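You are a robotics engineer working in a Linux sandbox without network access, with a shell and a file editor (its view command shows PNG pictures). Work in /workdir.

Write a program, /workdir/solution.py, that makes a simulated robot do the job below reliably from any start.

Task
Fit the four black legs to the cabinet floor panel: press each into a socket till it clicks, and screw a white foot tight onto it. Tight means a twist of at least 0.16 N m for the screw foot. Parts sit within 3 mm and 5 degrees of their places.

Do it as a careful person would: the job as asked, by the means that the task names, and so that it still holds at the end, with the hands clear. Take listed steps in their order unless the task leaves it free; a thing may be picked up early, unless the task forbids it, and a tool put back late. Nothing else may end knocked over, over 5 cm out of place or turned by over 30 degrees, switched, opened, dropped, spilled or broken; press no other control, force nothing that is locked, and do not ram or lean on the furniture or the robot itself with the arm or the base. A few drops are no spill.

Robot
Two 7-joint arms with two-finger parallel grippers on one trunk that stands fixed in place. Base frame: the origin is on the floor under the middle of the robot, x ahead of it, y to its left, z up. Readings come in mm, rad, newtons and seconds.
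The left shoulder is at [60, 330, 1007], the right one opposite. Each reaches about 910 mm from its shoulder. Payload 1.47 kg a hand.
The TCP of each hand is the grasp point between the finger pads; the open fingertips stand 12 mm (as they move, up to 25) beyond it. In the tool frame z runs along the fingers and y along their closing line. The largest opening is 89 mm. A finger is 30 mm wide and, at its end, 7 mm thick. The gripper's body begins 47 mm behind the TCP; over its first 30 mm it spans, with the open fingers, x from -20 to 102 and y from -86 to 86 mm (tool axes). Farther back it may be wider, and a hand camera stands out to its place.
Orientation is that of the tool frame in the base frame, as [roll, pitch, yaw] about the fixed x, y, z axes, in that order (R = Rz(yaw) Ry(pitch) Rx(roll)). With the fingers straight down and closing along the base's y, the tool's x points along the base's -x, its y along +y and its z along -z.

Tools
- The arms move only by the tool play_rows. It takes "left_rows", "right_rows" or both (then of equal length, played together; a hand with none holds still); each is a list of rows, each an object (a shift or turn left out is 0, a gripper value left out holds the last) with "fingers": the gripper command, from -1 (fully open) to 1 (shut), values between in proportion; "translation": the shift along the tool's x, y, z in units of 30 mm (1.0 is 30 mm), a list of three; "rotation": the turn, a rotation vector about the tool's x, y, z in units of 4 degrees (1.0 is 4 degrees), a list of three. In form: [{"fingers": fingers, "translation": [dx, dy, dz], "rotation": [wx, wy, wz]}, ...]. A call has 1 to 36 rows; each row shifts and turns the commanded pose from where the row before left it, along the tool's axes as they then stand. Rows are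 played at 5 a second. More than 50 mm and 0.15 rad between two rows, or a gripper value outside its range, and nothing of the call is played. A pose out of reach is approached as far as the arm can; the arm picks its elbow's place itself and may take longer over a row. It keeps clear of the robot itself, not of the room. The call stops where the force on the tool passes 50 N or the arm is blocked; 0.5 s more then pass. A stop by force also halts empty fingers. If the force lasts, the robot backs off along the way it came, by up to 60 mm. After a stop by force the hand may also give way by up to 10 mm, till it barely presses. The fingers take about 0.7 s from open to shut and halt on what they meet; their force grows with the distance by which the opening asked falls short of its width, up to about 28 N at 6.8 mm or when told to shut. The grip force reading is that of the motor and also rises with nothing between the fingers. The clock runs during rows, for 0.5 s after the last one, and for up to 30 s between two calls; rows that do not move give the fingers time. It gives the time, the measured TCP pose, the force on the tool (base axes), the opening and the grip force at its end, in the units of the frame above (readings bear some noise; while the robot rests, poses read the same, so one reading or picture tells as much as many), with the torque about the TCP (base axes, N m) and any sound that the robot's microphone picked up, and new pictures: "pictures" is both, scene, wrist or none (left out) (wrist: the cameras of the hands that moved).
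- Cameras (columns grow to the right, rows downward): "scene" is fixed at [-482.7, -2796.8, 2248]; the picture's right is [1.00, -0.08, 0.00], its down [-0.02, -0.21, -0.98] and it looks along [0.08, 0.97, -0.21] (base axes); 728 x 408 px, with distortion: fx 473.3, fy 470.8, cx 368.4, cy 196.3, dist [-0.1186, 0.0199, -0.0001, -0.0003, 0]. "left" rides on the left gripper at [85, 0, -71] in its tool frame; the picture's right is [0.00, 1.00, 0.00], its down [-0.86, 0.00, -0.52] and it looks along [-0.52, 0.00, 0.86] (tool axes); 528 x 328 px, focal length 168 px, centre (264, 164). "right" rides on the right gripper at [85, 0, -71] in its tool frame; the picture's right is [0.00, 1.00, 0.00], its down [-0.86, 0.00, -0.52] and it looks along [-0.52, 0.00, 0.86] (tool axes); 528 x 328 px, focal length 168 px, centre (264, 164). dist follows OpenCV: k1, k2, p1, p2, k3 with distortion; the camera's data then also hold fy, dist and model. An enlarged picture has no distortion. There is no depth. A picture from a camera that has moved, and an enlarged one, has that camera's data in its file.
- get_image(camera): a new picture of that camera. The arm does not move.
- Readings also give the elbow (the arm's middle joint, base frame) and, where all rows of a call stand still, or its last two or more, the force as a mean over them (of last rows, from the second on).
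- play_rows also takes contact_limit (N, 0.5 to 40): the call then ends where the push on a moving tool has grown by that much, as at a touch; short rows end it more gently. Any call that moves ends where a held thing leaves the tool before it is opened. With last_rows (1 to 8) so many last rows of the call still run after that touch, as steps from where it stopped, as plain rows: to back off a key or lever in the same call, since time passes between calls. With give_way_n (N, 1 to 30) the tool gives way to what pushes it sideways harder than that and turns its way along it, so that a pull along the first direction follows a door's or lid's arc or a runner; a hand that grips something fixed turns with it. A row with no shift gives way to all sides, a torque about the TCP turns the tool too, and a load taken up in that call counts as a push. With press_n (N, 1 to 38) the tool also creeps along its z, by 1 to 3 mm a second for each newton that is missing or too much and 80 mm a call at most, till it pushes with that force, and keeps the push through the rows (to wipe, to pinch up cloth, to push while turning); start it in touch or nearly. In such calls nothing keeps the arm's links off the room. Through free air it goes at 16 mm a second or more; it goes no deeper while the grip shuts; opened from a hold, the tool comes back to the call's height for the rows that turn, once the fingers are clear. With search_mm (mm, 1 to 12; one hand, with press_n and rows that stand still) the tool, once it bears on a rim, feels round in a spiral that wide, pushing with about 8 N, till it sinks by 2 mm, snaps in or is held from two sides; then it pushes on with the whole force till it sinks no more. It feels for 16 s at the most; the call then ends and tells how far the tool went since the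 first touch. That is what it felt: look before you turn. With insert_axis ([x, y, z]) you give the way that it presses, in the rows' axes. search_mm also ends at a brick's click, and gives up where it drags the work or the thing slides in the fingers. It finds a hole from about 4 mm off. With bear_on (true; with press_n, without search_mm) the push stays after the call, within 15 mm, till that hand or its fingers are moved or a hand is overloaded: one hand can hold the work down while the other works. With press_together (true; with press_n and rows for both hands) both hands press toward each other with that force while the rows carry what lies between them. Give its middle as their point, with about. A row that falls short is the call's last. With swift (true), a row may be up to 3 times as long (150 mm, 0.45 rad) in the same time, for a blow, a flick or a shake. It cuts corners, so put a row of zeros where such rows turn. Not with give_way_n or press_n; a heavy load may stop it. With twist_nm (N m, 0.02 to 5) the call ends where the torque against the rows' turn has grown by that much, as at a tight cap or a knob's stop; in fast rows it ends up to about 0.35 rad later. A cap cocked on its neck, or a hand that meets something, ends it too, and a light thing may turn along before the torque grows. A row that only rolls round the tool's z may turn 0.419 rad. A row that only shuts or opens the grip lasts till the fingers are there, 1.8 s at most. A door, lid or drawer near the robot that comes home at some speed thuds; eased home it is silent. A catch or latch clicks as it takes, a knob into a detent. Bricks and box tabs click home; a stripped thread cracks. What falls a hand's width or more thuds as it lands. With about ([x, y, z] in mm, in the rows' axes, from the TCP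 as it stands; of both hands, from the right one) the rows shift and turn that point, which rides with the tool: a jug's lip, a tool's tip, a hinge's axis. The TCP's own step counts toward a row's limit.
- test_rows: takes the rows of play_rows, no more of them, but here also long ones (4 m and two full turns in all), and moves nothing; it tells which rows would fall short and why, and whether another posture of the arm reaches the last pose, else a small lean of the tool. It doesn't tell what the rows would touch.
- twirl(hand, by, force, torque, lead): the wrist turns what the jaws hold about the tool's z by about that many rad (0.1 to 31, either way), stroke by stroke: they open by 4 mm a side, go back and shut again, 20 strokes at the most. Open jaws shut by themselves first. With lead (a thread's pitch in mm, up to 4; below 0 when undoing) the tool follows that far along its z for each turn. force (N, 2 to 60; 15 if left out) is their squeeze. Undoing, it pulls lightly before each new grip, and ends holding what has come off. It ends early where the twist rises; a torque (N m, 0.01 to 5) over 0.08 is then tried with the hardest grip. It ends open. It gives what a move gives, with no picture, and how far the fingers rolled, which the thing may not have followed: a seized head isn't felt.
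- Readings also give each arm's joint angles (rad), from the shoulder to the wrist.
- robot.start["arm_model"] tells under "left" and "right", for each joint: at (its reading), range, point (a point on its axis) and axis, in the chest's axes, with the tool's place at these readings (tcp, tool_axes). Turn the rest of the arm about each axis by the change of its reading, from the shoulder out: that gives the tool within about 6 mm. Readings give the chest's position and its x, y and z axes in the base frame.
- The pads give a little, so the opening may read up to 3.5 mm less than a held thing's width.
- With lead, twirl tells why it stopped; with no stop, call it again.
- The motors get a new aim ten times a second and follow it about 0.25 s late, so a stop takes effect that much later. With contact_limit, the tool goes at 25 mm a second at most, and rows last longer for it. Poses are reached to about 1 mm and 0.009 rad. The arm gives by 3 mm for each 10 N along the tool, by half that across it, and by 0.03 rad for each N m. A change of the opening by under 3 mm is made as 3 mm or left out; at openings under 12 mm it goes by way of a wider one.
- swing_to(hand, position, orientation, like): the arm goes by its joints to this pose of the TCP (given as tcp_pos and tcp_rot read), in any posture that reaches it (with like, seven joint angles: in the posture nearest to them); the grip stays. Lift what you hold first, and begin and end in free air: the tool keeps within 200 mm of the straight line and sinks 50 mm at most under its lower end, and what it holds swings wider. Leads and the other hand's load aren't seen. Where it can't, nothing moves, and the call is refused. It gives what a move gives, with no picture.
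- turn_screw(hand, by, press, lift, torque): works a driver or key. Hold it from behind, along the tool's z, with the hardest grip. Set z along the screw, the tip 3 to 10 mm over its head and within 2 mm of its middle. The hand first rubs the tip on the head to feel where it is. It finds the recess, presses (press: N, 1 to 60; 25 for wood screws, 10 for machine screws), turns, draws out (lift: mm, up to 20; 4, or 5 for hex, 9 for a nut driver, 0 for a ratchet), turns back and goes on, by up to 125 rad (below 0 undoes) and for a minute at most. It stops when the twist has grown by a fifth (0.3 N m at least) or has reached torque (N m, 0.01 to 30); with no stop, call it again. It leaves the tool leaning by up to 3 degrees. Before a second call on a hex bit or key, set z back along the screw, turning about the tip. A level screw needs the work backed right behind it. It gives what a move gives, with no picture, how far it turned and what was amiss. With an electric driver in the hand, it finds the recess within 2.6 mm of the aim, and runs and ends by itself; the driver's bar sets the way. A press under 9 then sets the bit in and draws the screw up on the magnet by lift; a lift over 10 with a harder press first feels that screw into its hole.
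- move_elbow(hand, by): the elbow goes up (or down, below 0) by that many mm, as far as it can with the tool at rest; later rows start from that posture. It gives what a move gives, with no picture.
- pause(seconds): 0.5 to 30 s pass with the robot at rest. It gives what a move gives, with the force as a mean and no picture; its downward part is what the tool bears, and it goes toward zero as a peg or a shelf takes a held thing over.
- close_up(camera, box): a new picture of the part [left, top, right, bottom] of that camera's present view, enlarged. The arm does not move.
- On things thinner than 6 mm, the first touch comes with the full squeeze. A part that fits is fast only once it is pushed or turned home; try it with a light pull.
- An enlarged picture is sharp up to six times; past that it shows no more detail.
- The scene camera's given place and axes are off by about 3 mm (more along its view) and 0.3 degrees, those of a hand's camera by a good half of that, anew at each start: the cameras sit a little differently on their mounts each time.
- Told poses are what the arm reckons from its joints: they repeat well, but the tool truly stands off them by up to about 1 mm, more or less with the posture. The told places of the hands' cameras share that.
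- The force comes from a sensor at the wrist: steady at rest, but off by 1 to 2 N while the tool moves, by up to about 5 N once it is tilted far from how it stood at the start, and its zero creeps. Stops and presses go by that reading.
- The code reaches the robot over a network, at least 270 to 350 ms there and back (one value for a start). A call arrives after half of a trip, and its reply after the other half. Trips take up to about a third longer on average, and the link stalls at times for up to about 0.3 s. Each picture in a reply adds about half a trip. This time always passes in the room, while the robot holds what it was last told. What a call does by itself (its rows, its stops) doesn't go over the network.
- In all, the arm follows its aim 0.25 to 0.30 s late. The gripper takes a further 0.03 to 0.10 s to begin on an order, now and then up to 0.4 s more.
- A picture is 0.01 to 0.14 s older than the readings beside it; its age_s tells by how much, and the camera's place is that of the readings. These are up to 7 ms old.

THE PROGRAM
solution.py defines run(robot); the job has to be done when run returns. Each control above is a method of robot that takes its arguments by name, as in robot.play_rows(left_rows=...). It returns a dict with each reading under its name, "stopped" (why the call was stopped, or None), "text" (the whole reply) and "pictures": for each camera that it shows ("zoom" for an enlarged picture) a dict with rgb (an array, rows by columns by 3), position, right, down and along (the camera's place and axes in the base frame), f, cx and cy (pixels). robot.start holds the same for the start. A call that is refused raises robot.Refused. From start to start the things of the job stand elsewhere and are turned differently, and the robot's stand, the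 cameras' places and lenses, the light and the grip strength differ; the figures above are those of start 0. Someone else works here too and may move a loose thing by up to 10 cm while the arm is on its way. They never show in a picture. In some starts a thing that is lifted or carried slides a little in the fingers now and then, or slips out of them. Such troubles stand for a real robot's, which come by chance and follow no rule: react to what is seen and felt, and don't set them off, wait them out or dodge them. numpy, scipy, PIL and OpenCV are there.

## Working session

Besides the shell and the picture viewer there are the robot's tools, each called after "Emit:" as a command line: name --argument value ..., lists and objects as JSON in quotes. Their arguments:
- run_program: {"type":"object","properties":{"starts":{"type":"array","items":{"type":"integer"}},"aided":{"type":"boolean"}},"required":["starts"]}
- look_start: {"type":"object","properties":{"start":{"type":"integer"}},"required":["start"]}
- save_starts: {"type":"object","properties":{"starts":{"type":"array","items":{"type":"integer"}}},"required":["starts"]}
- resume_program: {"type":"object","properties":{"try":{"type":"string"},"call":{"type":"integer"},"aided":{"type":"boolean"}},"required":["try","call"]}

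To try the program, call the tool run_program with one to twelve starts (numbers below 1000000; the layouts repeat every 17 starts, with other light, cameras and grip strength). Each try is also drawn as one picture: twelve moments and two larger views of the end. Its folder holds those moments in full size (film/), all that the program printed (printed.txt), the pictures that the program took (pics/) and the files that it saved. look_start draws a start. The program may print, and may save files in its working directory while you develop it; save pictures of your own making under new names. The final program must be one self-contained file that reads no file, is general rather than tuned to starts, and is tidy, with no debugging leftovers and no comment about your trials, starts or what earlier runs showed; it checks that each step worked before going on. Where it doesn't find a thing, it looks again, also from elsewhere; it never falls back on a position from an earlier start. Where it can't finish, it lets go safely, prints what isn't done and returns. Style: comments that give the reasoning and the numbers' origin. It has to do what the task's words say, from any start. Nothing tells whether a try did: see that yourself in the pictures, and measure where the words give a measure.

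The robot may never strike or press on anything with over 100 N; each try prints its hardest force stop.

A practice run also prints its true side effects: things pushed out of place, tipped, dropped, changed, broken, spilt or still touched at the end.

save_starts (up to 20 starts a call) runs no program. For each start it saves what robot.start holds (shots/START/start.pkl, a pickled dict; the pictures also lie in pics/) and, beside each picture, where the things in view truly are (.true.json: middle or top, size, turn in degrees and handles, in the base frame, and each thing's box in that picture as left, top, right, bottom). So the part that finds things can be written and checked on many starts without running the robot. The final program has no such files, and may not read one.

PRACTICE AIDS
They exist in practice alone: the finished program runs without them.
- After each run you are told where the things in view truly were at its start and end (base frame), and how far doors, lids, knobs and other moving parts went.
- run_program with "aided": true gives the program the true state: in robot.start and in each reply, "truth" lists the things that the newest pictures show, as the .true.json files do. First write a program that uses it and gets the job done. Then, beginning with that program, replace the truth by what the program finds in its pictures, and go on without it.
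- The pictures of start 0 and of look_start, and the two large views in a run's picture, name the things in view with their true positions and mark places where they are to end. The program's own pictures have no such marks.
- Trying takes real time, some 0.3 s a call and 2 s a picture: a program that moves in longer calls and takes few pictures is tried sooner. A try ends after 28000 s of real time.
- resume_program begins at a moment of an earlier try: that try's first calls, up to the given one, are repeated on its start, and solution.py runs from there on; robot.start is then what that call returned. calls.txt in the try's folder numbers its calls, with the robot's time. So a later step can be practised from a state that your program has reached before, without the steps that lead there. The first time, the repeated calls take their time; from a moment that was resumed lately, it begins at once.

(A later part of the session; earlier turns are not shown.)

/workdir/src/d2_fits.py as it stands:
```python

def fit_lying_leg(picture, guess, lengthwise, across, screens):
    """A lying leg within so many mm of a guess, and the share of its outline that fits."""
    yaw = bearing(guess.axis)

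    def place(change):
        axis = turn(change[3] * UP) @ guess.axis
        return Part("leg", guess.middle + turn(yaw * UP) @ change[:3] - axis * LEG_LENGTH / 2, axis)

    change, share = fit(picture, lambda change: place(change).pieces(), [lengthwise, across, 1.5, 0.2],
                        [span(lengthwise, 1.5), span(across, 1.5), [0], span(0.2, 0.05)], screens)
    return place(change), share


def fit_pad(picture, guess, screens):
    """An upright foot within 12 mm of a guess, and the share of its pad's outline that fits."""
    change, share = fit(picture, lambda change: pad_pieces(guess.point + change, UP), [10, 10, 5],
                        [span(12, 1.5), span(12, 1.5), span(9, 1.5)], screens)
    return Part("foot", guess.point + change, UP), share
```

```bash
cd /workdir; ls; ls src; wc -l src/*.py; cat src/dv.sh; cat src/a_head.py src/b_arm.py
```

```text
__pycache__
cal.py
data
dev
kin0.py
lg.py
meas.py
mont.py
pan.py
pics
runs
shots
show_truth.py
snaps.py
solution.py
src
start0
sub.py
t_det.py
t_dim.py
t_fit.py
t_held.py
t_held2.py
t_held3.py
t_held4.py
t_mos.py
t_world.py
a_head.py
b_arm.py
c_vision.py
d2_fits.py
d_bench.py
dv.sh
e_job.py
g1.py
mk.sh
x1.py
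z_audit.py
z_dev.py
z_max.py
z_res.py
   85 src/a_head.py
  256 src/b_arm.py
  159 src/c_vision.py
   20 src/d2_fits.py
  239 src/d_bench.py
  474 src/e_job.py
   33 src/g1.py
   13 src/x1.py
   14 src/z_audit.py
   66 src/z_dev.py
   15 src/z_max.py
    7 src/z_res.py
 1381 total
#!/bin/bash
cd /workdir/src; ./mk.sh a_head.py b_arm.py c_vision.py d_bench.py d2_fits.py e_job.py "$@"
"""Fit four legs to the cabinet floor panel and screw a foot tight onto each.

Lengths are in mm, angles in rad unless a name or comment says degrees, forces in N. Poses are
(position, rotation matrix) in the base frame; most helpers take whole stacks of them.
"""
import functools
import itertools

import cv2
import numpy as np
from scipy.spatial.transform import Rotation

UP = np.array([0.0, 0.0, 1.0])

# The work and its parts, as measured in enlarged hand-camera pictures and by touch.
BENCH = 740.0                      # height of the bench top
PANEL_TOP = BENCH + 18
PANEL_HALF = np.array([105.0, 152.5])
SOCKETS = np.array([[63, -110.5], [63, 110.5], [-63, -110.5], [-63, 110.5]])  # from its middle
PLATE_TOP, PLATE_HALF = PANEL_TOP + 3, 27.5     # a socket's square black plate
BOSS_TOP, BOSS_RADIUS = PANEL_TOP + 20, 18.0    # the tube on the plate that takes the spigot
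LEG_LENGTH, LEG_WIDTH = 94.0, 31.8
LEG_SEAT = PANEL_TOP + 4           # height of the spigot's end once it has clicked
LEG_TOP = LEG_SEAT + LEG_LENGTH
FOOT_HEIGHT, FOOT_WIDTH = 32.0, 47.5
FOOT_LOOSE = LEG_TOP + 25          # top of a foot that has dropped onto the first turn of the thread
FOOT_TIGHT = LEG_TOP + 15          # top of a foot that is screwed home
PITCH = 3.4

# The hand camera's place and axes (right, down, along) in the tool frame, from the robot's data.
CAMERA = np.array([85.0, 0.0, -71.0])
CAMERA_AXES = np.array([[0, 1, 0], [-0.856, 0, -0.517], [-0.517, 0, 0.856]]).T
LOOK_LEAN = np.radians(14)         # centres the part of its view that the fingers leave free
MAX_OPENING = 89.0


class Trouble(Exception):
    """A step did not go as planned; the caller looks again and starts that step anew."""


# ---------------------------------------------------------------------------------------------
# Geometry
# ---------------------------------------------------------------------------------------------

def unit(v):
    v = np.asarray(v, float)
    return v / np.linalg.norm(v, axis=-1, keepdims=True)


def turn(rotation_vector):
    return Rotation.from_rotvec(rotation_vector).as_matrix()


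def turn_vector(rot):
    return Rotation.from_matrix(rot).as_rotvec()


def heading(angle):
    return np.array([np.cos(angle), np.sin(angle), 0.0])


def bearing(v):
    return np.arctan2(v[1], v[0])


def at_height(point, z):
    return np.array([point[0], point[1], z], float)


def frame(z, x):
    """The rotation with this z axis whose x axis is as near to x as can be."""
    z = unit(z)
    x = unit(x - z * (x @ z))
    return np.column_stack([x, np.cross(z, x), z])


def leaning(azimuth, lean):
    """Fingers down, camera towards the azimuth, then the fingertips swung that way by lean."""
    out = heading(azimuth)
    return frame(out * np.sin(lean) - UP * np.cos(lean), out * np.cos(lean) + UP * np.sin(lean))


def box(xs, ys, zs):
    return np.array(list(itertools.product(xs, ys, zs)), float)


# ---------------------------------------------------------------------------------------------
# The arms: kinematics, shape and moves
# ---------------------------------------------------------------------------------------------

class Chain:
    """Kinematics of one arm after robot.start["arm_model"], for many postures at once."""

    def __init__(self, start, side):
        model = start["arm_model"][side]
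        chest, origin = np.array(start["chest axes"]).T, np.array(start["chest position"])
        self.at = np.array(model["at"])
        self.points = np.array(model["point"]) @ chest.T + origin
        self.axes = unit(np.array(model["axis"]) @ chest.T)
        self.tcp = chest @ model["tcp"] + origin
        self.rot = Rotation.from_matrix(chest @ np.array(model["tool_axes"]).T).as_matrix()
        self.shoulder = self.points[1]

    def forward(self, joints):
        """Tool positions and rotations, and each joint's point and axis."""
        n = len(joints)
        rot, shift = np.tile(np.eye(3), (n, 1, 1)), np.zeros((n, 3))
        points, axes = np.empty((n, 7, 3)), np.empty((n, 7, 3))
        for i in range(7):
            points[:, i] = rot @ self.points[i] + shift
            axes[:, i] = rot @ self.axes[i]
            rot = rot @ turn(np.outer(joints[:, i] - self.at[i], self.axes[i]))
            shift = points[:, i] - rot @ self.points[i]
        return rot @ self.tcp + shift, rot @ self.rot, points, axes

    def solve(self, pos, rot):
        """Elbow-up postures for these poses, and which of them the arm takes with ease.

        Joint 3 stays at zero and joint 7 only spins the tool, so five joints are solved for the
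        position and the tool's z axis, and the spin follows.
        """
        joints = np.tile([0, 0.3, 0, 1.8, 0, 1.1, 0.0], (len(pos), 1))
        reach = pos - 200 * rot[:, :, 2] - self.shoulder
        joints[:, 0] = np.arctan2(reach[:, 1], reach[:, 0]) * np.sign(self.axes[0, 2])
        free = [0, 1, 3, 4, 5, 6]
        for _ in range(25):
            p, r, points, axes = self.forward(joints)
            # 300 mm, the length of a link, weighs as much as one radian.
            error = np.hstack([(pos - p) / 300, np.cross(r[:, :, 2], rot[:, :, 2])])
            slope = np.concatenate([np.cross(axes, p[:, None] - points) / 300, axes], 2)[:, free]
            damping = (1e-4 + 0.05 * (error ** 2).sum(1))[:, None, None] * np.eye(6)
            step = np.linalg.solve(slope @ slope.transpose(0, 2, 1) + damping,
                                   slope @ error[:, :, None])[:, :, 0]
            joints[:, free] += step / np.maximum(1, np.abs(step).max(1, keepdims=True) / 0.4)
        spin = np.arctan2((r[:, :, 1] * rot[:, :, 0]).sum(1), (r[:, :, 0] * rot[:, :, 0]).sum(1))
        joints[:, 6] += spin * np.sign((axes[:, 6] * r[:, :, 2]).sum(1))
        joints[:, 6] = (joints[:, 6] + np.pi) % (2 * np.pi) - np.pi
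        # The robot places the elbow itself, so the bounds stay well inside the joints' ranges:
        # the elbow short of straight (0.4), the wrist bent one way only, the spin short of 3.05.
        easy = ((joints > [-2.2, -1.2, -1, 0.72, -2.0, 0.3, -2.6])
                & (joints < [2.2, 1.6, 1, 2.85, 2.0, 2.0, 2.6])).all(1)
        clear_of_trunk = points[:, 5, 0] > 200
        return joints, easy & clear_of_trunk & (np.linalg.norm(error, axis=1) < 3e-3)


def fingertip(opening):
    """How far the fingertips stand beyond the TCP: they swing on links of 55 mm."""
    return np.sqrt(55 ** 2 - (opening / 2 - 9) ** 2) - 30


def hand_shape(opening):
    """Points on the fingers, and points on the body and camera, in the tool frame."""
    tip, half = fingertip(opening), opening / 2
    profile = [(0, 0), (7, 0), (8, 15), (14, 18), (16, 36), (28, 46), (40, 56)]  # outward, back
    fingers = np.array([[x, side * (half + out), tip - back]
                        for x in (-15, -5, 5, 15) for side in (-1, 1) for out, back in profile])
    body = np.vstack([box([-20, 0, 20], np.linspace(-half - 42, half + 42, 7), [-47, -77]),
                      box([-38, 0, 38], np.linspace(-55, 55, 5), [-80, -115, -150]),
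                      box([55, 78, 102], [-17, 0, 17], [-62, -95])])
    return fingers, body


class Arm:
    """One arm. pos and rot are the commanded pose, from which the robot counts the next rows."""

    def __init__(self, robot, side, readings, bench):
        self.robot, self.side, self.readings, self.bench = robot, side, readings, bench
        self.chain, self.lens = Chain(robot.start, side), robot.start["pictures"][side]
        self.pos, self.rot = self.pose()
        self.opening = self.read("grip_width")
        self.held = None        # the part that it carries, in the tool frame
        self.parked = False
        self.heard = ""
        self.camera_error = np.zeros(3)     # the camera's told place less its true one, tool axes

    def read(self, name):
        return np.array(self.readings[f"{self.side}_{name}"], float)

    def pose(self):
        return self.read("tcp_pos"), Rotation.from_euler("xyz", self.read("tcp_rot")).as_matrix()

    def call(self, control, **arguments):
        reply = getattr(self.robot, control)(**arguments)
        self.readings.update(reply)
        self.heard += str(reply.get("heard") or "")
        return reply

    def outward(self, point):
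        return bearing(np.subtract(point[:2], self.chain.shoulder[:2]))

    def clearance(self, pos, rot, joints, opening, load=None, margin=0, without=None):
        """Least height of fingers, hand, wrist and load over what stands on the bench."""
        heights = self.bench.heights(without)

        def over(points, radius):
            at = cells(points)
            return (points[..., 2] - widened(heights, radius + margin)[at[..., 0], at[..., 1]]).min(1)

        def placed(shape):
            return pos[:, None] + shape @ rot.transpose(0, 2, 1)

        fingers, body = hand_shape(opening)
        # The wrist and the lower forearm count as balls of 50 mm radius.
        p, _, points, _ = self.chain.forward(joints)
        elbow, wrist, flange = points[:, 3], points[:, 5], pos - 170 * rot[:, :, 2]
        links = np.stack([wrist, 0.7 * wrist + 0.3 * elbow, 0.4 * wrist + 0.6 * elbow], 1)
        links = np.concatenate([links + (pos - p)[:, None], flange[:, None],
                                flange[:, None] - 77 * rot[:, None, :, 2]], 1)
        # The bulky parts are known less well than the fingers, and get 8 mm to spare.
        gaps = [over(placed(fingers), 2), over(placed(body), 8) - 8, over(links, 50) - 58]
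        if load is not None:
            gaps.append(over(placed(load), 2))
        return np.min(gaps, axis=0)

    def rate(self, poses, opening, rise, without=None):
        """For a list of poses that are reached from rise mm above: the clearance at each (-inf
        where out of easy reach), and how far it twists and stretches the arm."""
        pos, rot = np.array([p for p, _ in poses]), np.array([r for _, r in poses])
        joints, easy = self.chain.solve(pos, rot)
        easy &= self.chain.solve(pos + rise * UP, rot)[1]
        gap = self.clearance(pos, rot, joints, opening, without=without)
        strain = (0.5 * joints[:, 4] ** 2 + 0.25 * joints[:, 6] ** 2
                  + 4 * np.maximum(0, 1 - joints[:, 3]) + 4 * np.maximum(0, 0.6 - joints[:, 5]))
        return np.where(easy, gap, -np.inf), strain

    def choose(self, poses, opening, rise, costs=0.0, without=None):
        """The best of these poses that is in reach and clear."""
        gap, strain = self.rate(poses, opening, rise, without)
        if gap.max() < 0:
            raise Trouble(f"the {self.side} hand has no room or reach near {np.round(poses[0][0])}")
        return poses[np.where(gap >= 0, strain + costs - np.minimum(gap, 15) / 10, np.inf).argmin()]

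    def play(self, path, step=40.0, swing=0.13, **limits):
        """Go through a list of poses in rows of at most step and swing; tell why it stopped."""
        rows, pos, rot = [], self.pos, self.rot
        for next_pos, next_rot in path:
            shift, spin = next_pos - pos, turn_vector(rot.T @ next_rot)
            n = int(max(1, np.ceil(np.linalg.norm(shift) / step), np.ceil(np.linalg.norm(spin) / swing)))
            for i in range(n):
                rows.append({"translation": list((rot @ turn(spin * i / n)).T @ shift / n / 30),
                             "rotation": list(np.degrees(spin) / n / 4)})
            pos, rot = next_pos, next_rot
        for first in range(0, len(rows), 36):
            reply = self.call("play_rows", **{f"{self.side}_rows": rows[first:first + 36]}, **limits)
            if reply["stopped"] or "now the measured one" in reply["text"]:
                self.take_stock()
                return reply["stopped"] or "fell short"
        self.pos, self.rot = pos, rot
        return None

    def move(self, pos, rot=None, **limits):
        return self.play([(pos, self.rot if rot is None else rot)], **limits)

    def take_stock(self):
        """Count the next rows from the measured pose, so that no error is carried along. Only
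        right while nothing pushes on the hand."""
        self.pos, self.rot = self.pose()

    def feel(self, pos, rot=None, force=8):
        """A slow straight move near things, which must not touch any."""
        rot = self.rot if rot is None else rot
        self.take_stock()
        stopped = self.move(pos, rot, step=5, contact_limit=force)
        if stopped:
            raise Trouble(f"the {self.side} hand was stopped near {np.round(self.pos)}: {stopped}")

    def travel(self, pos, rot):
        """Go to a pose over everything on the bench, ending with a slow descent if it is low.

        The way is a straight line in the joints, so that no joint runs into its limit, and is
        raised wherever it would pass within 20 mm of anything.
        """
        self.take_stock()
        start = self.read("joint angles")
        goal = self.chain.solve(pos[None], rot[None])[0][0]
        share = np.linspace(0, 1, 2 + int(np.abs(goal - start).max() / 0.09))[:, None]
        joints = start + share * (goal - start)
        p, r, _, _ = self.chain.forward(joints)
        p += (1 - share) * (self.pos - p[0]) + share * (pos - p[-1])
        r[0], r[-1] = self.rot, rot
        load = np.vstack(self.held.pieces())[::4] if self.held else None
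        lift = np.maximum(0, 20 - self.clearance(p, r, joints, self.opening, load, margin=20))
        z = p[:, 2] + lift
        # Rise early and sink late, at 45 degrees, since the arm cuts corners.
        run = np.r_[0, np.cumsum(np.linalg.norm(np.diff(p[:, :2], axis=0), axis=1) + 5)]
        p[:, 2] = (z - np.abs(run[:, None] - run)).max(1)
        path = list(zip(p, r))
        stopped = self.play(path[:1] + path)
        if stopped:
            raise Trouble(f"the {self.side} arm was stopped near {np.round(self.pos)}: {stopped}")
        # The elbow drifts sideways over many rows; at its highest it is where the plans assume it.
        if abs(self.read("joint angles")[2]) > 0.3:
            self.move_elbow(150)
        if p[-1, 2] - pos[2] > 0.5:
            self.feel(pos)

    def move_elbow(self, by):
        try:
            self.call("move_elbow", hand=self.side, by=by)
        except self.robot.Refused:
            pass        # the hand holds the same pose either way

    def grip(self, opening):
        """Drive the fingers to an opening (0 squeezes as hard as they can); tell the width."""
        self.call("play_rows", **{f"{self.side}_rows": [{"fingers": 1 - 2 * opening / MAX_OPENING}]})
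        self.opening = float(self.read("grip_width"))
        return self.opening

    def look_at(self, point, distance):
        """Bring the camera over a point, or as nearly over it as the arm reaches."""
        poses, tilts = [], np.radians([-20, -10, 0, 10, 20, 30, 40])
        for tilt in tilts:
            rot = leaning(self.outward(point), LOOK_LEAN + tilt)
            ray = leaning(self.outward(point), tilt)[:, 2]
            poses.append((point - distance * ray - rot @ CAMERA, rot))
        self.travel(*self.choose(poses, self.opening, 0, 10 * np.abs(tilts)))

    def picture(self):
        shot = self.call("get_image", camera=self.side)["pictures"][self.side]
        return Picture(shot, self.rot @ self.camera_error)

    def close_up(self, points, spare):
        """An enlarged picture that holds these points with some mm to spare around them."""
        full = self.lens
        height, width = full["rgb"].shape[:2]
        pos, rot = self.pose()
        seen = (points - pos - rot @ CAMERA) @ rot @ CAMERA_AXES
        pixels = full["f"] * seen[:, :2] / seen[:, 2:] + [full["cx"], full["cy"]]
        half = np.ptp(pixels, axis=0) / 2 + full["f"] * spare / seen[:, 2].mean()
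        # Past six times an enlarged picture shows no more.
        half = np.array([width, height]) * np.clip(max(half / [width, height]), 1 / 12, 1 / 2)
        middle = np.clip((pixels.min(0) + pixels.max(0)) / 2, half, [width, height] - half)
        corners = [int(round(v)) for v in (*(middle - half), *(middle + half))]
        shot = self.call("close_up", camera=self.side, box=corners)["pictures"]["zoom"]
        return Picture(shot, rot @ self.camera_error)

    def screens(self):
        """What hides things from its camera: the fingers and what they hold."""
        pose = self.pose()
        return finger_pieces(*pose, self.opening) + (self.held.moved(*pose).pieces() if self.held else [])
```

```bash
cd /workdir; cat src/c_vision.py src/d2_fits.py
```

```text
# ---------------------------------------------------------------------------------------------
# Exact places: a part's outline is fitted to the edges in an enlarged picture
# ---------------------------------------------------------------------------------------------

class Picture:
    def __init__(self, shot, error=0.0):
        self.rgb = shot["rgb"].astype(np.float32)
        self.origin = np.array(shot["position"], float) - error
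        self.axes = np.column_stack([shot["right"], shot["down"], shot["along"]])
        self.f, self.centre = shot["f"], np.array([shot["cx"], shot["cy"]]) - 0.5

    def project(self, points):
        seen = (points - self.origin) @ self.axes
        return self.f * seen[..., :2] / np.maximum(seen[..., 2:], 1) + self.centre

    def mask(self, pieces):
        """The pixels that these convex pieces cover."""
        mask = np.zeros(self.rgb.shape[:2], np.float32)
        for piece in pieces:
            hull = cv2.convexHull(np.clip(self.project(piece), -2000, 2000).astype(np.float32))
            cv2.fillConvexPoly(mask, np.round(hull * 8).astype(np.int32), 1, shift=3)
        return mask


def sample(image, pixels, outside=0):
    """The image's values at an array (a x b x 2) of pixel positions."""
    return cv2.remap(image, pixels.astype(np.float32), None, cv2.INTER_LINEAR, borderValue=outside)


def lathe(base, axis, *profile):
    """Points of a turned piece; the profile is pairs of (distance along the axis, radius)."""
    u = unit(np.cross(axis, np.eye(3)[np.argmin(np.abs(axis))]))
    angles = np.linspace(0, 2 * np.pi, 32, endpoint=False)[:, None]
    ring = np.cos(angles) * u + np.sin(angles) * np.cross(axis, u)
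    return np.vstack([base + s * axis + radius * ring for s, radius in profile])


def leg_pieces(tip, axis):
    """Spigot, collar, body and thread of a leg, from the spigot's end along the axis."""
    return [lathe(tip, axis, (0, 11.7), (1, 12.7), (16, 12.7)),
            lathe(tip, axis, (15.5, 18.2), (19.4, 18.2), (21.9, 15.7)),
            lathe(tip, axis, (21, 15.7), (76, 15.7)),
            lathe(tip, axis, (76, 11.8), (92, 11.8), (LEG_LENGTH, 10.5))]


def socket_pieces(middle, yaw):
    """Plate and boss of a socket; middle is that of the plate's top."""
    sides = [-PLATE_HALF, PLATE_HALF]
    return [middle + box(sides, sides, [-3, 0]) @ turn(yaw * UP).T,
            lathe(middle, UP, (0, BOSS_RADIUS), (BOSS_TOP - PLATE_TOP, BOSS_RADIUS))]


def foot_pieces(top, axis):
    """Rim and hub of a foot; the axis points out of its pad."""
    return [lathe(top, axis, (0, 22.5), (-2, 24), (-9, 24)), lathe(top, axis, (-9, 18), (-FOOT_HEIGHT, 17))]


def pad_pieces(top, axis):
    """The dark pad on a foot."""
    return [lathe(top, axis, (0, 18.8))]


def finger_pieces(pos, rot, opening):
    fingers = hand_shape(opening)[0]
    return [pos + fingers[side * fingers[:, 1] >= 0] @ rot.T for side in (-1, 1)]


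def outline(picture, pieces, hidden, spacing):
    """Evenly spaced places on the visible outline of the pieces' union, and their normals.

    A place is a row of weights on the pieces' points, so that it moves along with them.
    """
    pixels = picture.project(np.vstack(pieces))
    weights, normals, first = [], [], 0
    for piece in pieces:
        hull = first + cv2.convexHull(pixels[first:first + len(piece)].astype(np.float32),
                                      returnPoints=False)[:, 0]
        sides = pixels[np.roll(hull, -1)] - pixels[hull]
        run = np.r_[0, np.cumsum(np.linalg.norm(sides, axis=1))]
        at = np.arange(spacing / 2, run[-1], max(spacing, run[-1] / 400))
        side = np.searchsorted(run, at) - 1
        share = (at - run[side]) / np.diff(run)[side]
        rows = np.zeros((len(at), len(pixels)))
        rows[np.arange(len(at)), hull[side]] = 1 - share
        rows[np.arange(len(at)), np.roll(hull, -1)[side]] = share
        weights.append(rows)
        normals.append(unit(sides[side]) @ [[0, -1], [1, 0]])
        first += len(piece)
    weights, normals = np.vstack(weights), np.vstack(normals)
    beyond = (weights @ pixels + 2.5 * normals)[None]
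    free = sample(np.maximum(picture.mask(pieces), hidden), beyond, outside=1)[0] < 0.3
    return weights[free], normals[free]


def fit(picture, model, spreads, ranges, screens=(), sign=1):
    """Fit the outline of a part that is darker than its ground (lighter with sign -1).

    model(change) gives the part's convex pieces for a change of its pose parameters, spreads
    says how far each may be off, and ranges lists the changes of each that are tried before the
    fine fit. Screens are pieces that hide it. Gives the change and the share of the outline
    that lies on an edge in the end.
    """
    change = np.zeros(len(spreads))
    middle = np.vstack(model(change)).mean(0)
    scale = picture.f / np.linalg.norm(middle - picture.origin)          # pixels to the mm
    hidden = cv2.dilate(picture.mask(screens), np.ones((int(3 * scale) | 1,) * 2, np.uint8))
    grey = picture.rgb.mean(2)

    def gradient(blur):
        """Scaled so that a step edge reads its height as a share of the brightness there."""
        smooth = cv2.GaussianBlur(grey, (0, 0), blur)
        slopes = [cv2.Sobel(smooth, -1, dx, 1 - dx) / 8 for dx in (1, 0)]
        level = cv2.GaussianBlur(grey, (0, 0), 3 * blur) + 15
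        return sign * np.dstack(slopes) * (2.5 * np.hypot(blur, 1) / level)[..., None]

    def contrast(field, pixels, normals):
        g = sample(field, pixels)
        return (g * normals).sum(-1) - 0.5 * np.abs((g[..., ::-1] * normals * [1, -1]).sum(-1))

    def places():
        """The outline's pixels, their normals, and how they move with each parameter."""
        weights, normals = outline(picture, model(change), hidden, 1.2 * scale)
        steps = np.vstack([np.zeros(len(spreads)), np.diag(spreads) * 0.01])
        pixels = np.array([weights @ picture.project(np.vstack(model(change + s))) for s in steps])
        return pixels[0], normals, (pixels[1:] - pixels[0]) / (0.01 * np.reshape(spreads, (-1, 1, 1)))

    pixels, normals, moves = places()
    if len(pixels) < 30:
        return change, 0.0
    trials = np.array(list(itertools.product(*ranges)))
    found = contrast(gradient(max(1, 0.9 * scale)), pixels + np.tensordot(trials, moves, 1), normals)
    change = trials[np.clip(found, -0.1, 0.35).mean(1).argmax()].astype(float)

    field = gradient(max(0.9, 0.25 * scale))
    for window in (3, 2.5, 2, 1.5, 1.2, 1.2):
        pixels, normals, moves = places()
        if len(pixels) < 30:
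            return change, 0.0
        offsets = np.linspace(-window, window, 31)
        found = contrast(field, pixels + offsets[:, None, None] * scale * normals, normals)
        best = (found * (1 - 0.5 * (offsets[:, None] / window) ** 2)).argmax(0).clip(1, 29)
        low, peak, high = (found[best + k, np.arange(len(best))] for k in (-1, 0, 1))
        miss = offsets[best] + window / 15 * np.clip((high - low) / (4 * peak - 2 * (low + high) + 1e-6), -2, 2)
        slope = (moves * normals).sum(-1).T / scale
        step = np.zeros(len(spreads))
        for _ in range(4):
            # Faint edges and those far from the rest count less; an edge is good to about 0.4 mm.
            rest = miss - slope @ step
            weight = np.clip(peak / 0.3, 0, 1) ** 2 / (1 + (rest / (0.25 * window)) ** 2) ** 2 / 0.4 ** 2
            step = np.linalg.solve(slope.T * weight @ slope + np.diag(np.power(spreads, -2.0)),
                                   slope.T * weight @ miss - change * np.power(spreads, -2.0))
        change += step
    return change, float(np.mean((peak > 0.08) & (np.abs(rest) < 0.7)))


def span(limit, step):
    return np.linspace(-limit, limit, 2 * int(np.ceil(limit / step)) + 1)


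def fit_lying_leg(picture, guess, lengthwise, across, screens):
    """A lying leg within so many mm of a guess, and the share of its outline that fits."""
    yaw = bearing(guess.axis)

    def place(change):
        axis = turn(change[3] * UP) @ guess.axis
        return Part("leg", guess.middle + turn(yaw * UP) @ change[:3] - axis * LEG_LENGTH / 2, axis)

    change, share = fit(picture, lambda change: place(change).pieces(), [lengthwise, across, 1.5, 0.2],
                        [span(lengthwise, 1.5), span(across, 1.5), [0], span(0.2, 0.05)], screens)
    return place(change), share


def fit_pad(picture, guess, screens):
    """An upright foot within 12 mm of a guess, and the share of its pad's outline that fits."""
    change, share = fit(picture, lambda change: pad_pieces(guess.point + change, UP), [10, 10, 5],
                        [span(12, 1.5), span(12, 1.5), span(9, 1.5)], screens)
    return Part("foot", guess.point + change, UP), share
```

```bash
cd /workdir; cat src/d_bench.py
```

```text
# ---------------------------------------------------------------------------------------------
# Rough places: pictures from above are merged into a map of the bench
# ---------------------------------------------------------------------------------------------

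CELL = 2.0
MAP_ORIGIN = np.array([160.0, -700.0])      # the map holds all that the arms can reach
GRID = MAP_ORIGIN + CELL * np.dstack(np.meshgrid(np.arange(480), np.arange(720), indexing="ij"))
FREE_ROWS = 174                             # the fingers hide a hand camera's rows below this


def on_plane(z):
    return np.dstack([GRID, np.full(GRID.shape[:2], z)])


def tints(picture):
    """Log brightness, red against blue and green against both, each less the bench's own.

    The bench's colour is the most frequent one, which cancels exposure and colour cast.
    """
    red, green, blue = np.log(cv2.GaussianBlur(picture.rgb, (0, 0), 0.6) + 10).transpose(2, 0, 1)
    image = np.dstack([(red + green + blue) / 3, red - blue, green - (red + blue) / 2])
    pixels = picture.project(on_plane(BENCH)[::3, ::3])
    values = sample(image[:FREE_ROWS], pixels, outside=(np.nan,) * 3).reshape(-1, 3)
    values = values[np.isfinite(values[:, 0])]
    counts, edges = np.histogram(values[:, 1], np.arange(-1, 1, 0.02))
    usual = edges[np.convolve(counts, np.ones(5), "same").argmax()] + 0.01
    return image - np.median(values[np.abs(values[:, 1] - usual) < 0.05], axis=0)


def overhead(pictures, z):
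    """The tints on the plane at height z: in each cell the median of the three steepest views.

    What lies in that plane agrees between the views; the hand's shadow and tall things do not.
    """
    layers, slants = [], []
    for picture in pictures:
        layer = sample(tints(picture)[:FREE_ROWS], picture.project(on_plane(z)), outside=(np.nan,) * 3)
        layers.append(layer)
        slants.append(np.where(np.isfinite(layer[..., 0]),
                               np.linalg.norm(GRID - picture.origin[:2], axis=2), np.inf))
    a, b, c = np.take_along_axis(np.array(layers), np.argsort(slants, axis=0)[:3, ..., None], 0)
    median = np.maximum(np.minimum(a, b), np.minimum(np.maximum(a, b), c))
    return np.where(np.isnan(median), a, median)


def patch(shape, reach, yaw=0.0):
    """A filter that takes the mean over the cells where shape(u, v) holds, u along the yaw."""
    x, y = np.meshgrid(*[CELL * np.arange(-reach // CELL, reach // CELL + 1)] * 2, indexing="ij")
    inside = shape(x * np.cos(yaw) + y * np.sin(yaw), y * np.cos(yaw) - x * np.sin(yaw))
    return (inside / inside.sum()).astype(np.float32)


def mean_over(image, shape, reach, yaw=0.0):
    return cv2.filter2D(image, -1, patch(shape, reach, yaw))


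def peaks(scores, least, apart):
    """(place, layer) of the best cells of a stack of score maps, the best first."""
    score, layer, found = scores.max(0), scores.argmax(0), []
    while score.max() > least:
        cell = np.unravel_index(score.argmax(), score.shape)
        found.append((GRID[cell], layer[cell]))
        score[np.linalg.norm(GRID - GRID[cell], axis=2) < apart] = 0
    return found


def find_panel(tint):
    """The panel's middle and yaw: a wooden oblong with four dark squares, or None."""
    wood, light = np.clip(tint[..., 1] / 0.3, 0, 1), np.clip(tint[..., 0], -0.6, 0.3)

    def from_socket(u, v):
        return np.maximum(np.abs(np.abs(u) - SOCKETS[1, 0]), np.abs(np.abs(v) - SOCKETS[1, 1]))

    def from_edge(u, v):
        return np.maximum(np.abs(u) - PANEL_HALF[0], np.abs(v) - PANEL_HALF[1])

    def score(yaw):
        board = patch(lambda u, v: (from_edge(u, v) < 0) & (from_socket(u, v) > 30), 200, yaw)
        around = patch(lambda u, v: np.abs(from_edge(u, v) - 8) < 6, 200, yaw)
        plates = patch(lambda u, v: from_socket(u, v) < PLATE_HALF - 1, 200, yaw)
        rims = patch(lambda u, v: np.abs(from_socket(u, v) - 35) < 6, 200, yaw)
        return np.minimum(cv2.filter2D(wood, -1, board - around), cv2.filter2D(light, -1, rims - plates))

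    rough = max(np.radians(np.arange(-90, 90, 5)), key=lambda yaw: score(yaw).max())
    yaws = rough + np.radians(np.arange(-4, 5))
    found = peaks(np.array([score(yaw) for yaw in yaws]), 0.35, 2000)
    return (found[0][0], yaws[found[0][1]]) if found else None


def colourless(tint):
    """1 where a cell is black, grey or white, which reads about 0.15 redder than the bench."""
    return np.clip(2 - np.hypot(tint[..., 1] - 0.16, tint[..., 2]) / 0.07, 0, 1)


def find_legs(tint, where):
    """Middles and yaws (either way round) of dark, colourless bars of a leg's size."""
    # Shadows are dark too and a leg's gloss is not, so the tint counts for more than darkness.
    light = tint[..., 0]
    leg = (0.65 * colourless(tint) * (light < 0.1) + 0.35 * np.clip(-light / 0.6, 0, 1)) * where
    yaws = np.radians(np.arange(0, 180, 7.5))
    scores = [cv2.filter2D(leg, -1, patch(lambda u, v: (np.abs(u) < 46) & (np.abs(v) < 14), 64, yaw)
                           - patch(lambda u, v: np.abs(np.maximum(np.abs(u) - 53, np.abs(v) - 24)) < 4, 64, yaw))
              for yaw in yaws]
    return [(place, yaws[layer]) for place, layer in peaks(np.array(scores), 0.38, 36)]


def find_feet(tint):
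    """Middles of light rings round a dark pad."""
    light = tint[..., 0]
    quarters = [mean_over(light, lambda u, v: (np.abs(np.hypot(u, v) - 21.5) < 2) & (u >= np.abs(v)), 26, yaw)
                for yaw in np.radians([0, 90, 180, 270])]
    score = np.min(quarters, axis=0) - np.maximum(mean_over(light, lambda u, v: np.hypot(u, v) < 16, 26), -0.7)
    score *= mean_over(colourless(tint), lambda u, v: np.hypot(u, v) < 22, 26)
    return [place for place, _ in peaks(score[None], 0.28, 40)]


def cells(points):
    """Map rows and columns of points; those off the map count as on its border."""
    return np.clip(np.round((points[..., :2] - MAP_ORIGIN) / CELL).astype(np.int32), 0, np.array(GRID.shape[:2]) - 1)


def footprint(points):
    mask = np.zeros(GRID.shape[:2], np.uint8)
    cv2.fillConvexPoly(mask, cv2.convexHull(np.ascontiguousarray(cells(points)[:, ::-1])), 1)
    return mask


def widened(image, radius):
    """Each cell takes the highest value within the radius (an octagon, for speed)."""
    steps = int(round(radius / CELL))
    square = int(round(0.41 * steps))
    image = cv2.dilate(image, np.ones((2 * square + 1,) * 2, np.uint8))
    return cv2.dilate(image, cv2.getStructuringElement(cv2.MORPH_CROSS, (3, 3)), iterations=steps - square)


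class Part:
    """A loose leg (point: the spigot's end) or foot (point: the pad's middle) and its axis."""

    def __init__(self, kind, point, axis):
        self.kind, self.point, self.axis = kind, point, axis

    @classmethod
    def lying_leg(cls, middle, yaw, floor):
        # It rests on the collar and the body's far end, so the thread is 3 degrees down.
        axis = unit(heading(yaw) - 0.05 * UP)
        return cls("leg", at_height(middle, floor + 17) - axis * LEG_LENGTH / 2, axis)

    @property
    def middle(self):
        return self.point + self.axis * (LEG_LENGTH / 2 if self.kind == "leg" else -FOOT_HEIGHT / 2)

    def pieces(self):
        return (leg_pieces if self.kind == "leg" else foot_pieces)(self.point, self.axis)

    def moved(self, pos, rot):
        """The part in the base frame, if it is given in that of a tool with this pose."""
        return Part(self.kind, pos + rot @ self.point, rot @ self.axis)

    def seen_from(self, pos, rot):
        return self.moved(-rot.T @ pos, rot.T)


class Bench:
    """What is known to stand on the bench."""

    def __init__(self):
        self.clutter = np.full(GRID.shape[:2], BENCH + 150, np.float32)     # until it has been seen
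        self.top = np.zeros(GRID.shape[:2], np.uint8)                       # the bench's extent
        self.middle, self.yaw = None, 0.0                                   # the panel's pose
        self.tops = [BOSS_TOP] * 4                                          # height at each socket
        self.parts = []

    def on_panel(self, offset, z):
        return at_height(self.middle, z) + np.r_[offset, 0] @ turn(self.yaw * UP).T

    def socket(self, index):
        return self.on_panel(SOCKETS[index], PLATE_TOP)

    def panel_cells(self):
        return footprint(np.array([self.on_panel(PANEL_HALF * corner, 0)
                                   for corner in itertools.product((-1, 1), repeat=2)]))

    def floor(self, point):
        """Height of the surface under a loose part."""
        return PANEL_TOP if self.panel_cells()[tuple(cells(point))] else BENCH

    def update(self, pictures):
        """Take the panel, the feet and the clutter from these pictures; give likely legs."""
        tint = overhead(pictures, PANEL_TOP)
        bare = (np.hypot(tint[..., 1], tint[..., 2]) < 0.06) & (tint[..., 0] < 0.33)
        tint = np.nan_to_num(tint).astype(np.float32)
        panel = find_panel(tint)
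        if panel is None:
            raise Trouble("the panel is not to be seen")
        # The panel looks the same after half a turn: the sockets keep their numbers.
        self.middle, self.yaw = panel[0], self.yaw + (panel[1] - self.yaw + np.pi / 2) % np.pi - np.pi / 2

        solid = cv2.morphologyEx(bare.astype(np.uint8), cv2.MORPH_OPEN, np.ones((7, 7), np.uint8))
        _, labels, stats, _ = cv2.connectedComponentsWithStats(solid)
        # The bench goes on behind the cards, beyond the map's far end.
        seen = GRID[labels == 1 + stats[1:, cv2.CC_STAT_AREA].argmax()]
        self.top = footprint(np.vstack([seen, seen + [1000, 0]]))
        rims = np.nan_to_num(overhead(pictures, BENCH + FOOT_HEIGHT)).astype(np.float32)
        sockets = np.array([self.socket(i)[:2] for i in range(4)])
        self.parts = [Part("foot", at_height(place, self.floor(place) + FOOT_HEIGHT), UP)
                      for place in find_feet(rims)
                      if self.top[tuple(cells(place))] and np.linalg.norm(sockets - place, axis=1).min() > 40]
        taken = [footprint(np.vstack(pieces)) for pieces in [part.pieces() for part in self.parts]
                 + [socket_pieces(self.socket(i), self.yaw) for i in range(4)]]
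        self.foreign = ~bare * (1 - widened(1 - self.top, 16)) * (1 - widened(self.panel_cells(), 8))
        return find_legs(tint, self.top * (1 - widened(np.max(taken, axis=0), 6)))

    def map_clutter(self):
        """Whatever else stands on the bench counts as 80 mm high, as the pipe stubs are. What
        hides it up to the map's far end is an instruction card, which leans back at 55 degrees."""
        foreign = self.foreign.copy()
        for part in self.parts:
            foreign[widened(footprint(np.vstack(part.pieces())), 14) > 0] = 0
        for step, size in ((cv2.MORPH_OPEN, 5), (cv2.MORPH_CLOSE, 15)):
            foreign = cv2.morphologyEx(foreign, step, np.ones((size, size), np.uint8))
        behind = CELL * np.minimum.accumulate(foreign[::-1])[::-1].cumsum(0)
        self.clutter = (BENCH + np.maximum(80 * foreign, np.minimum(1.43 * behind, 270))).astype(np.float32)

    def heights(self, without=None):
        """The height of the highest thing in each cell."""
        heights = self.clutter.copy()
        if self.middle is None:
            return heights
        pieces = [piece for part in self.parts if part is not without for piece in part.pieces()]
        for index, top in enumerate(self.tops):
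            pieces += socket_pieces(self.socket(index), self.yaw)
            if top > BOSS_TOP and without != index:
                radius = FOOT_WIDTH / 2 if top > LEG_TOP + 5 else BOSS_RADIUS
                pieces.append(lathe(at_height(self.socket(index), top), UP, (0, radius)))
        for mask, z in [(self.panel_cells(), PANEL_TOP)] + [(footprint(p), p[:, 2].max()) for p in pieces]:
            np.maximum(heights, np.float32(z), out=heights, where=mask > 0)
        return heights
```

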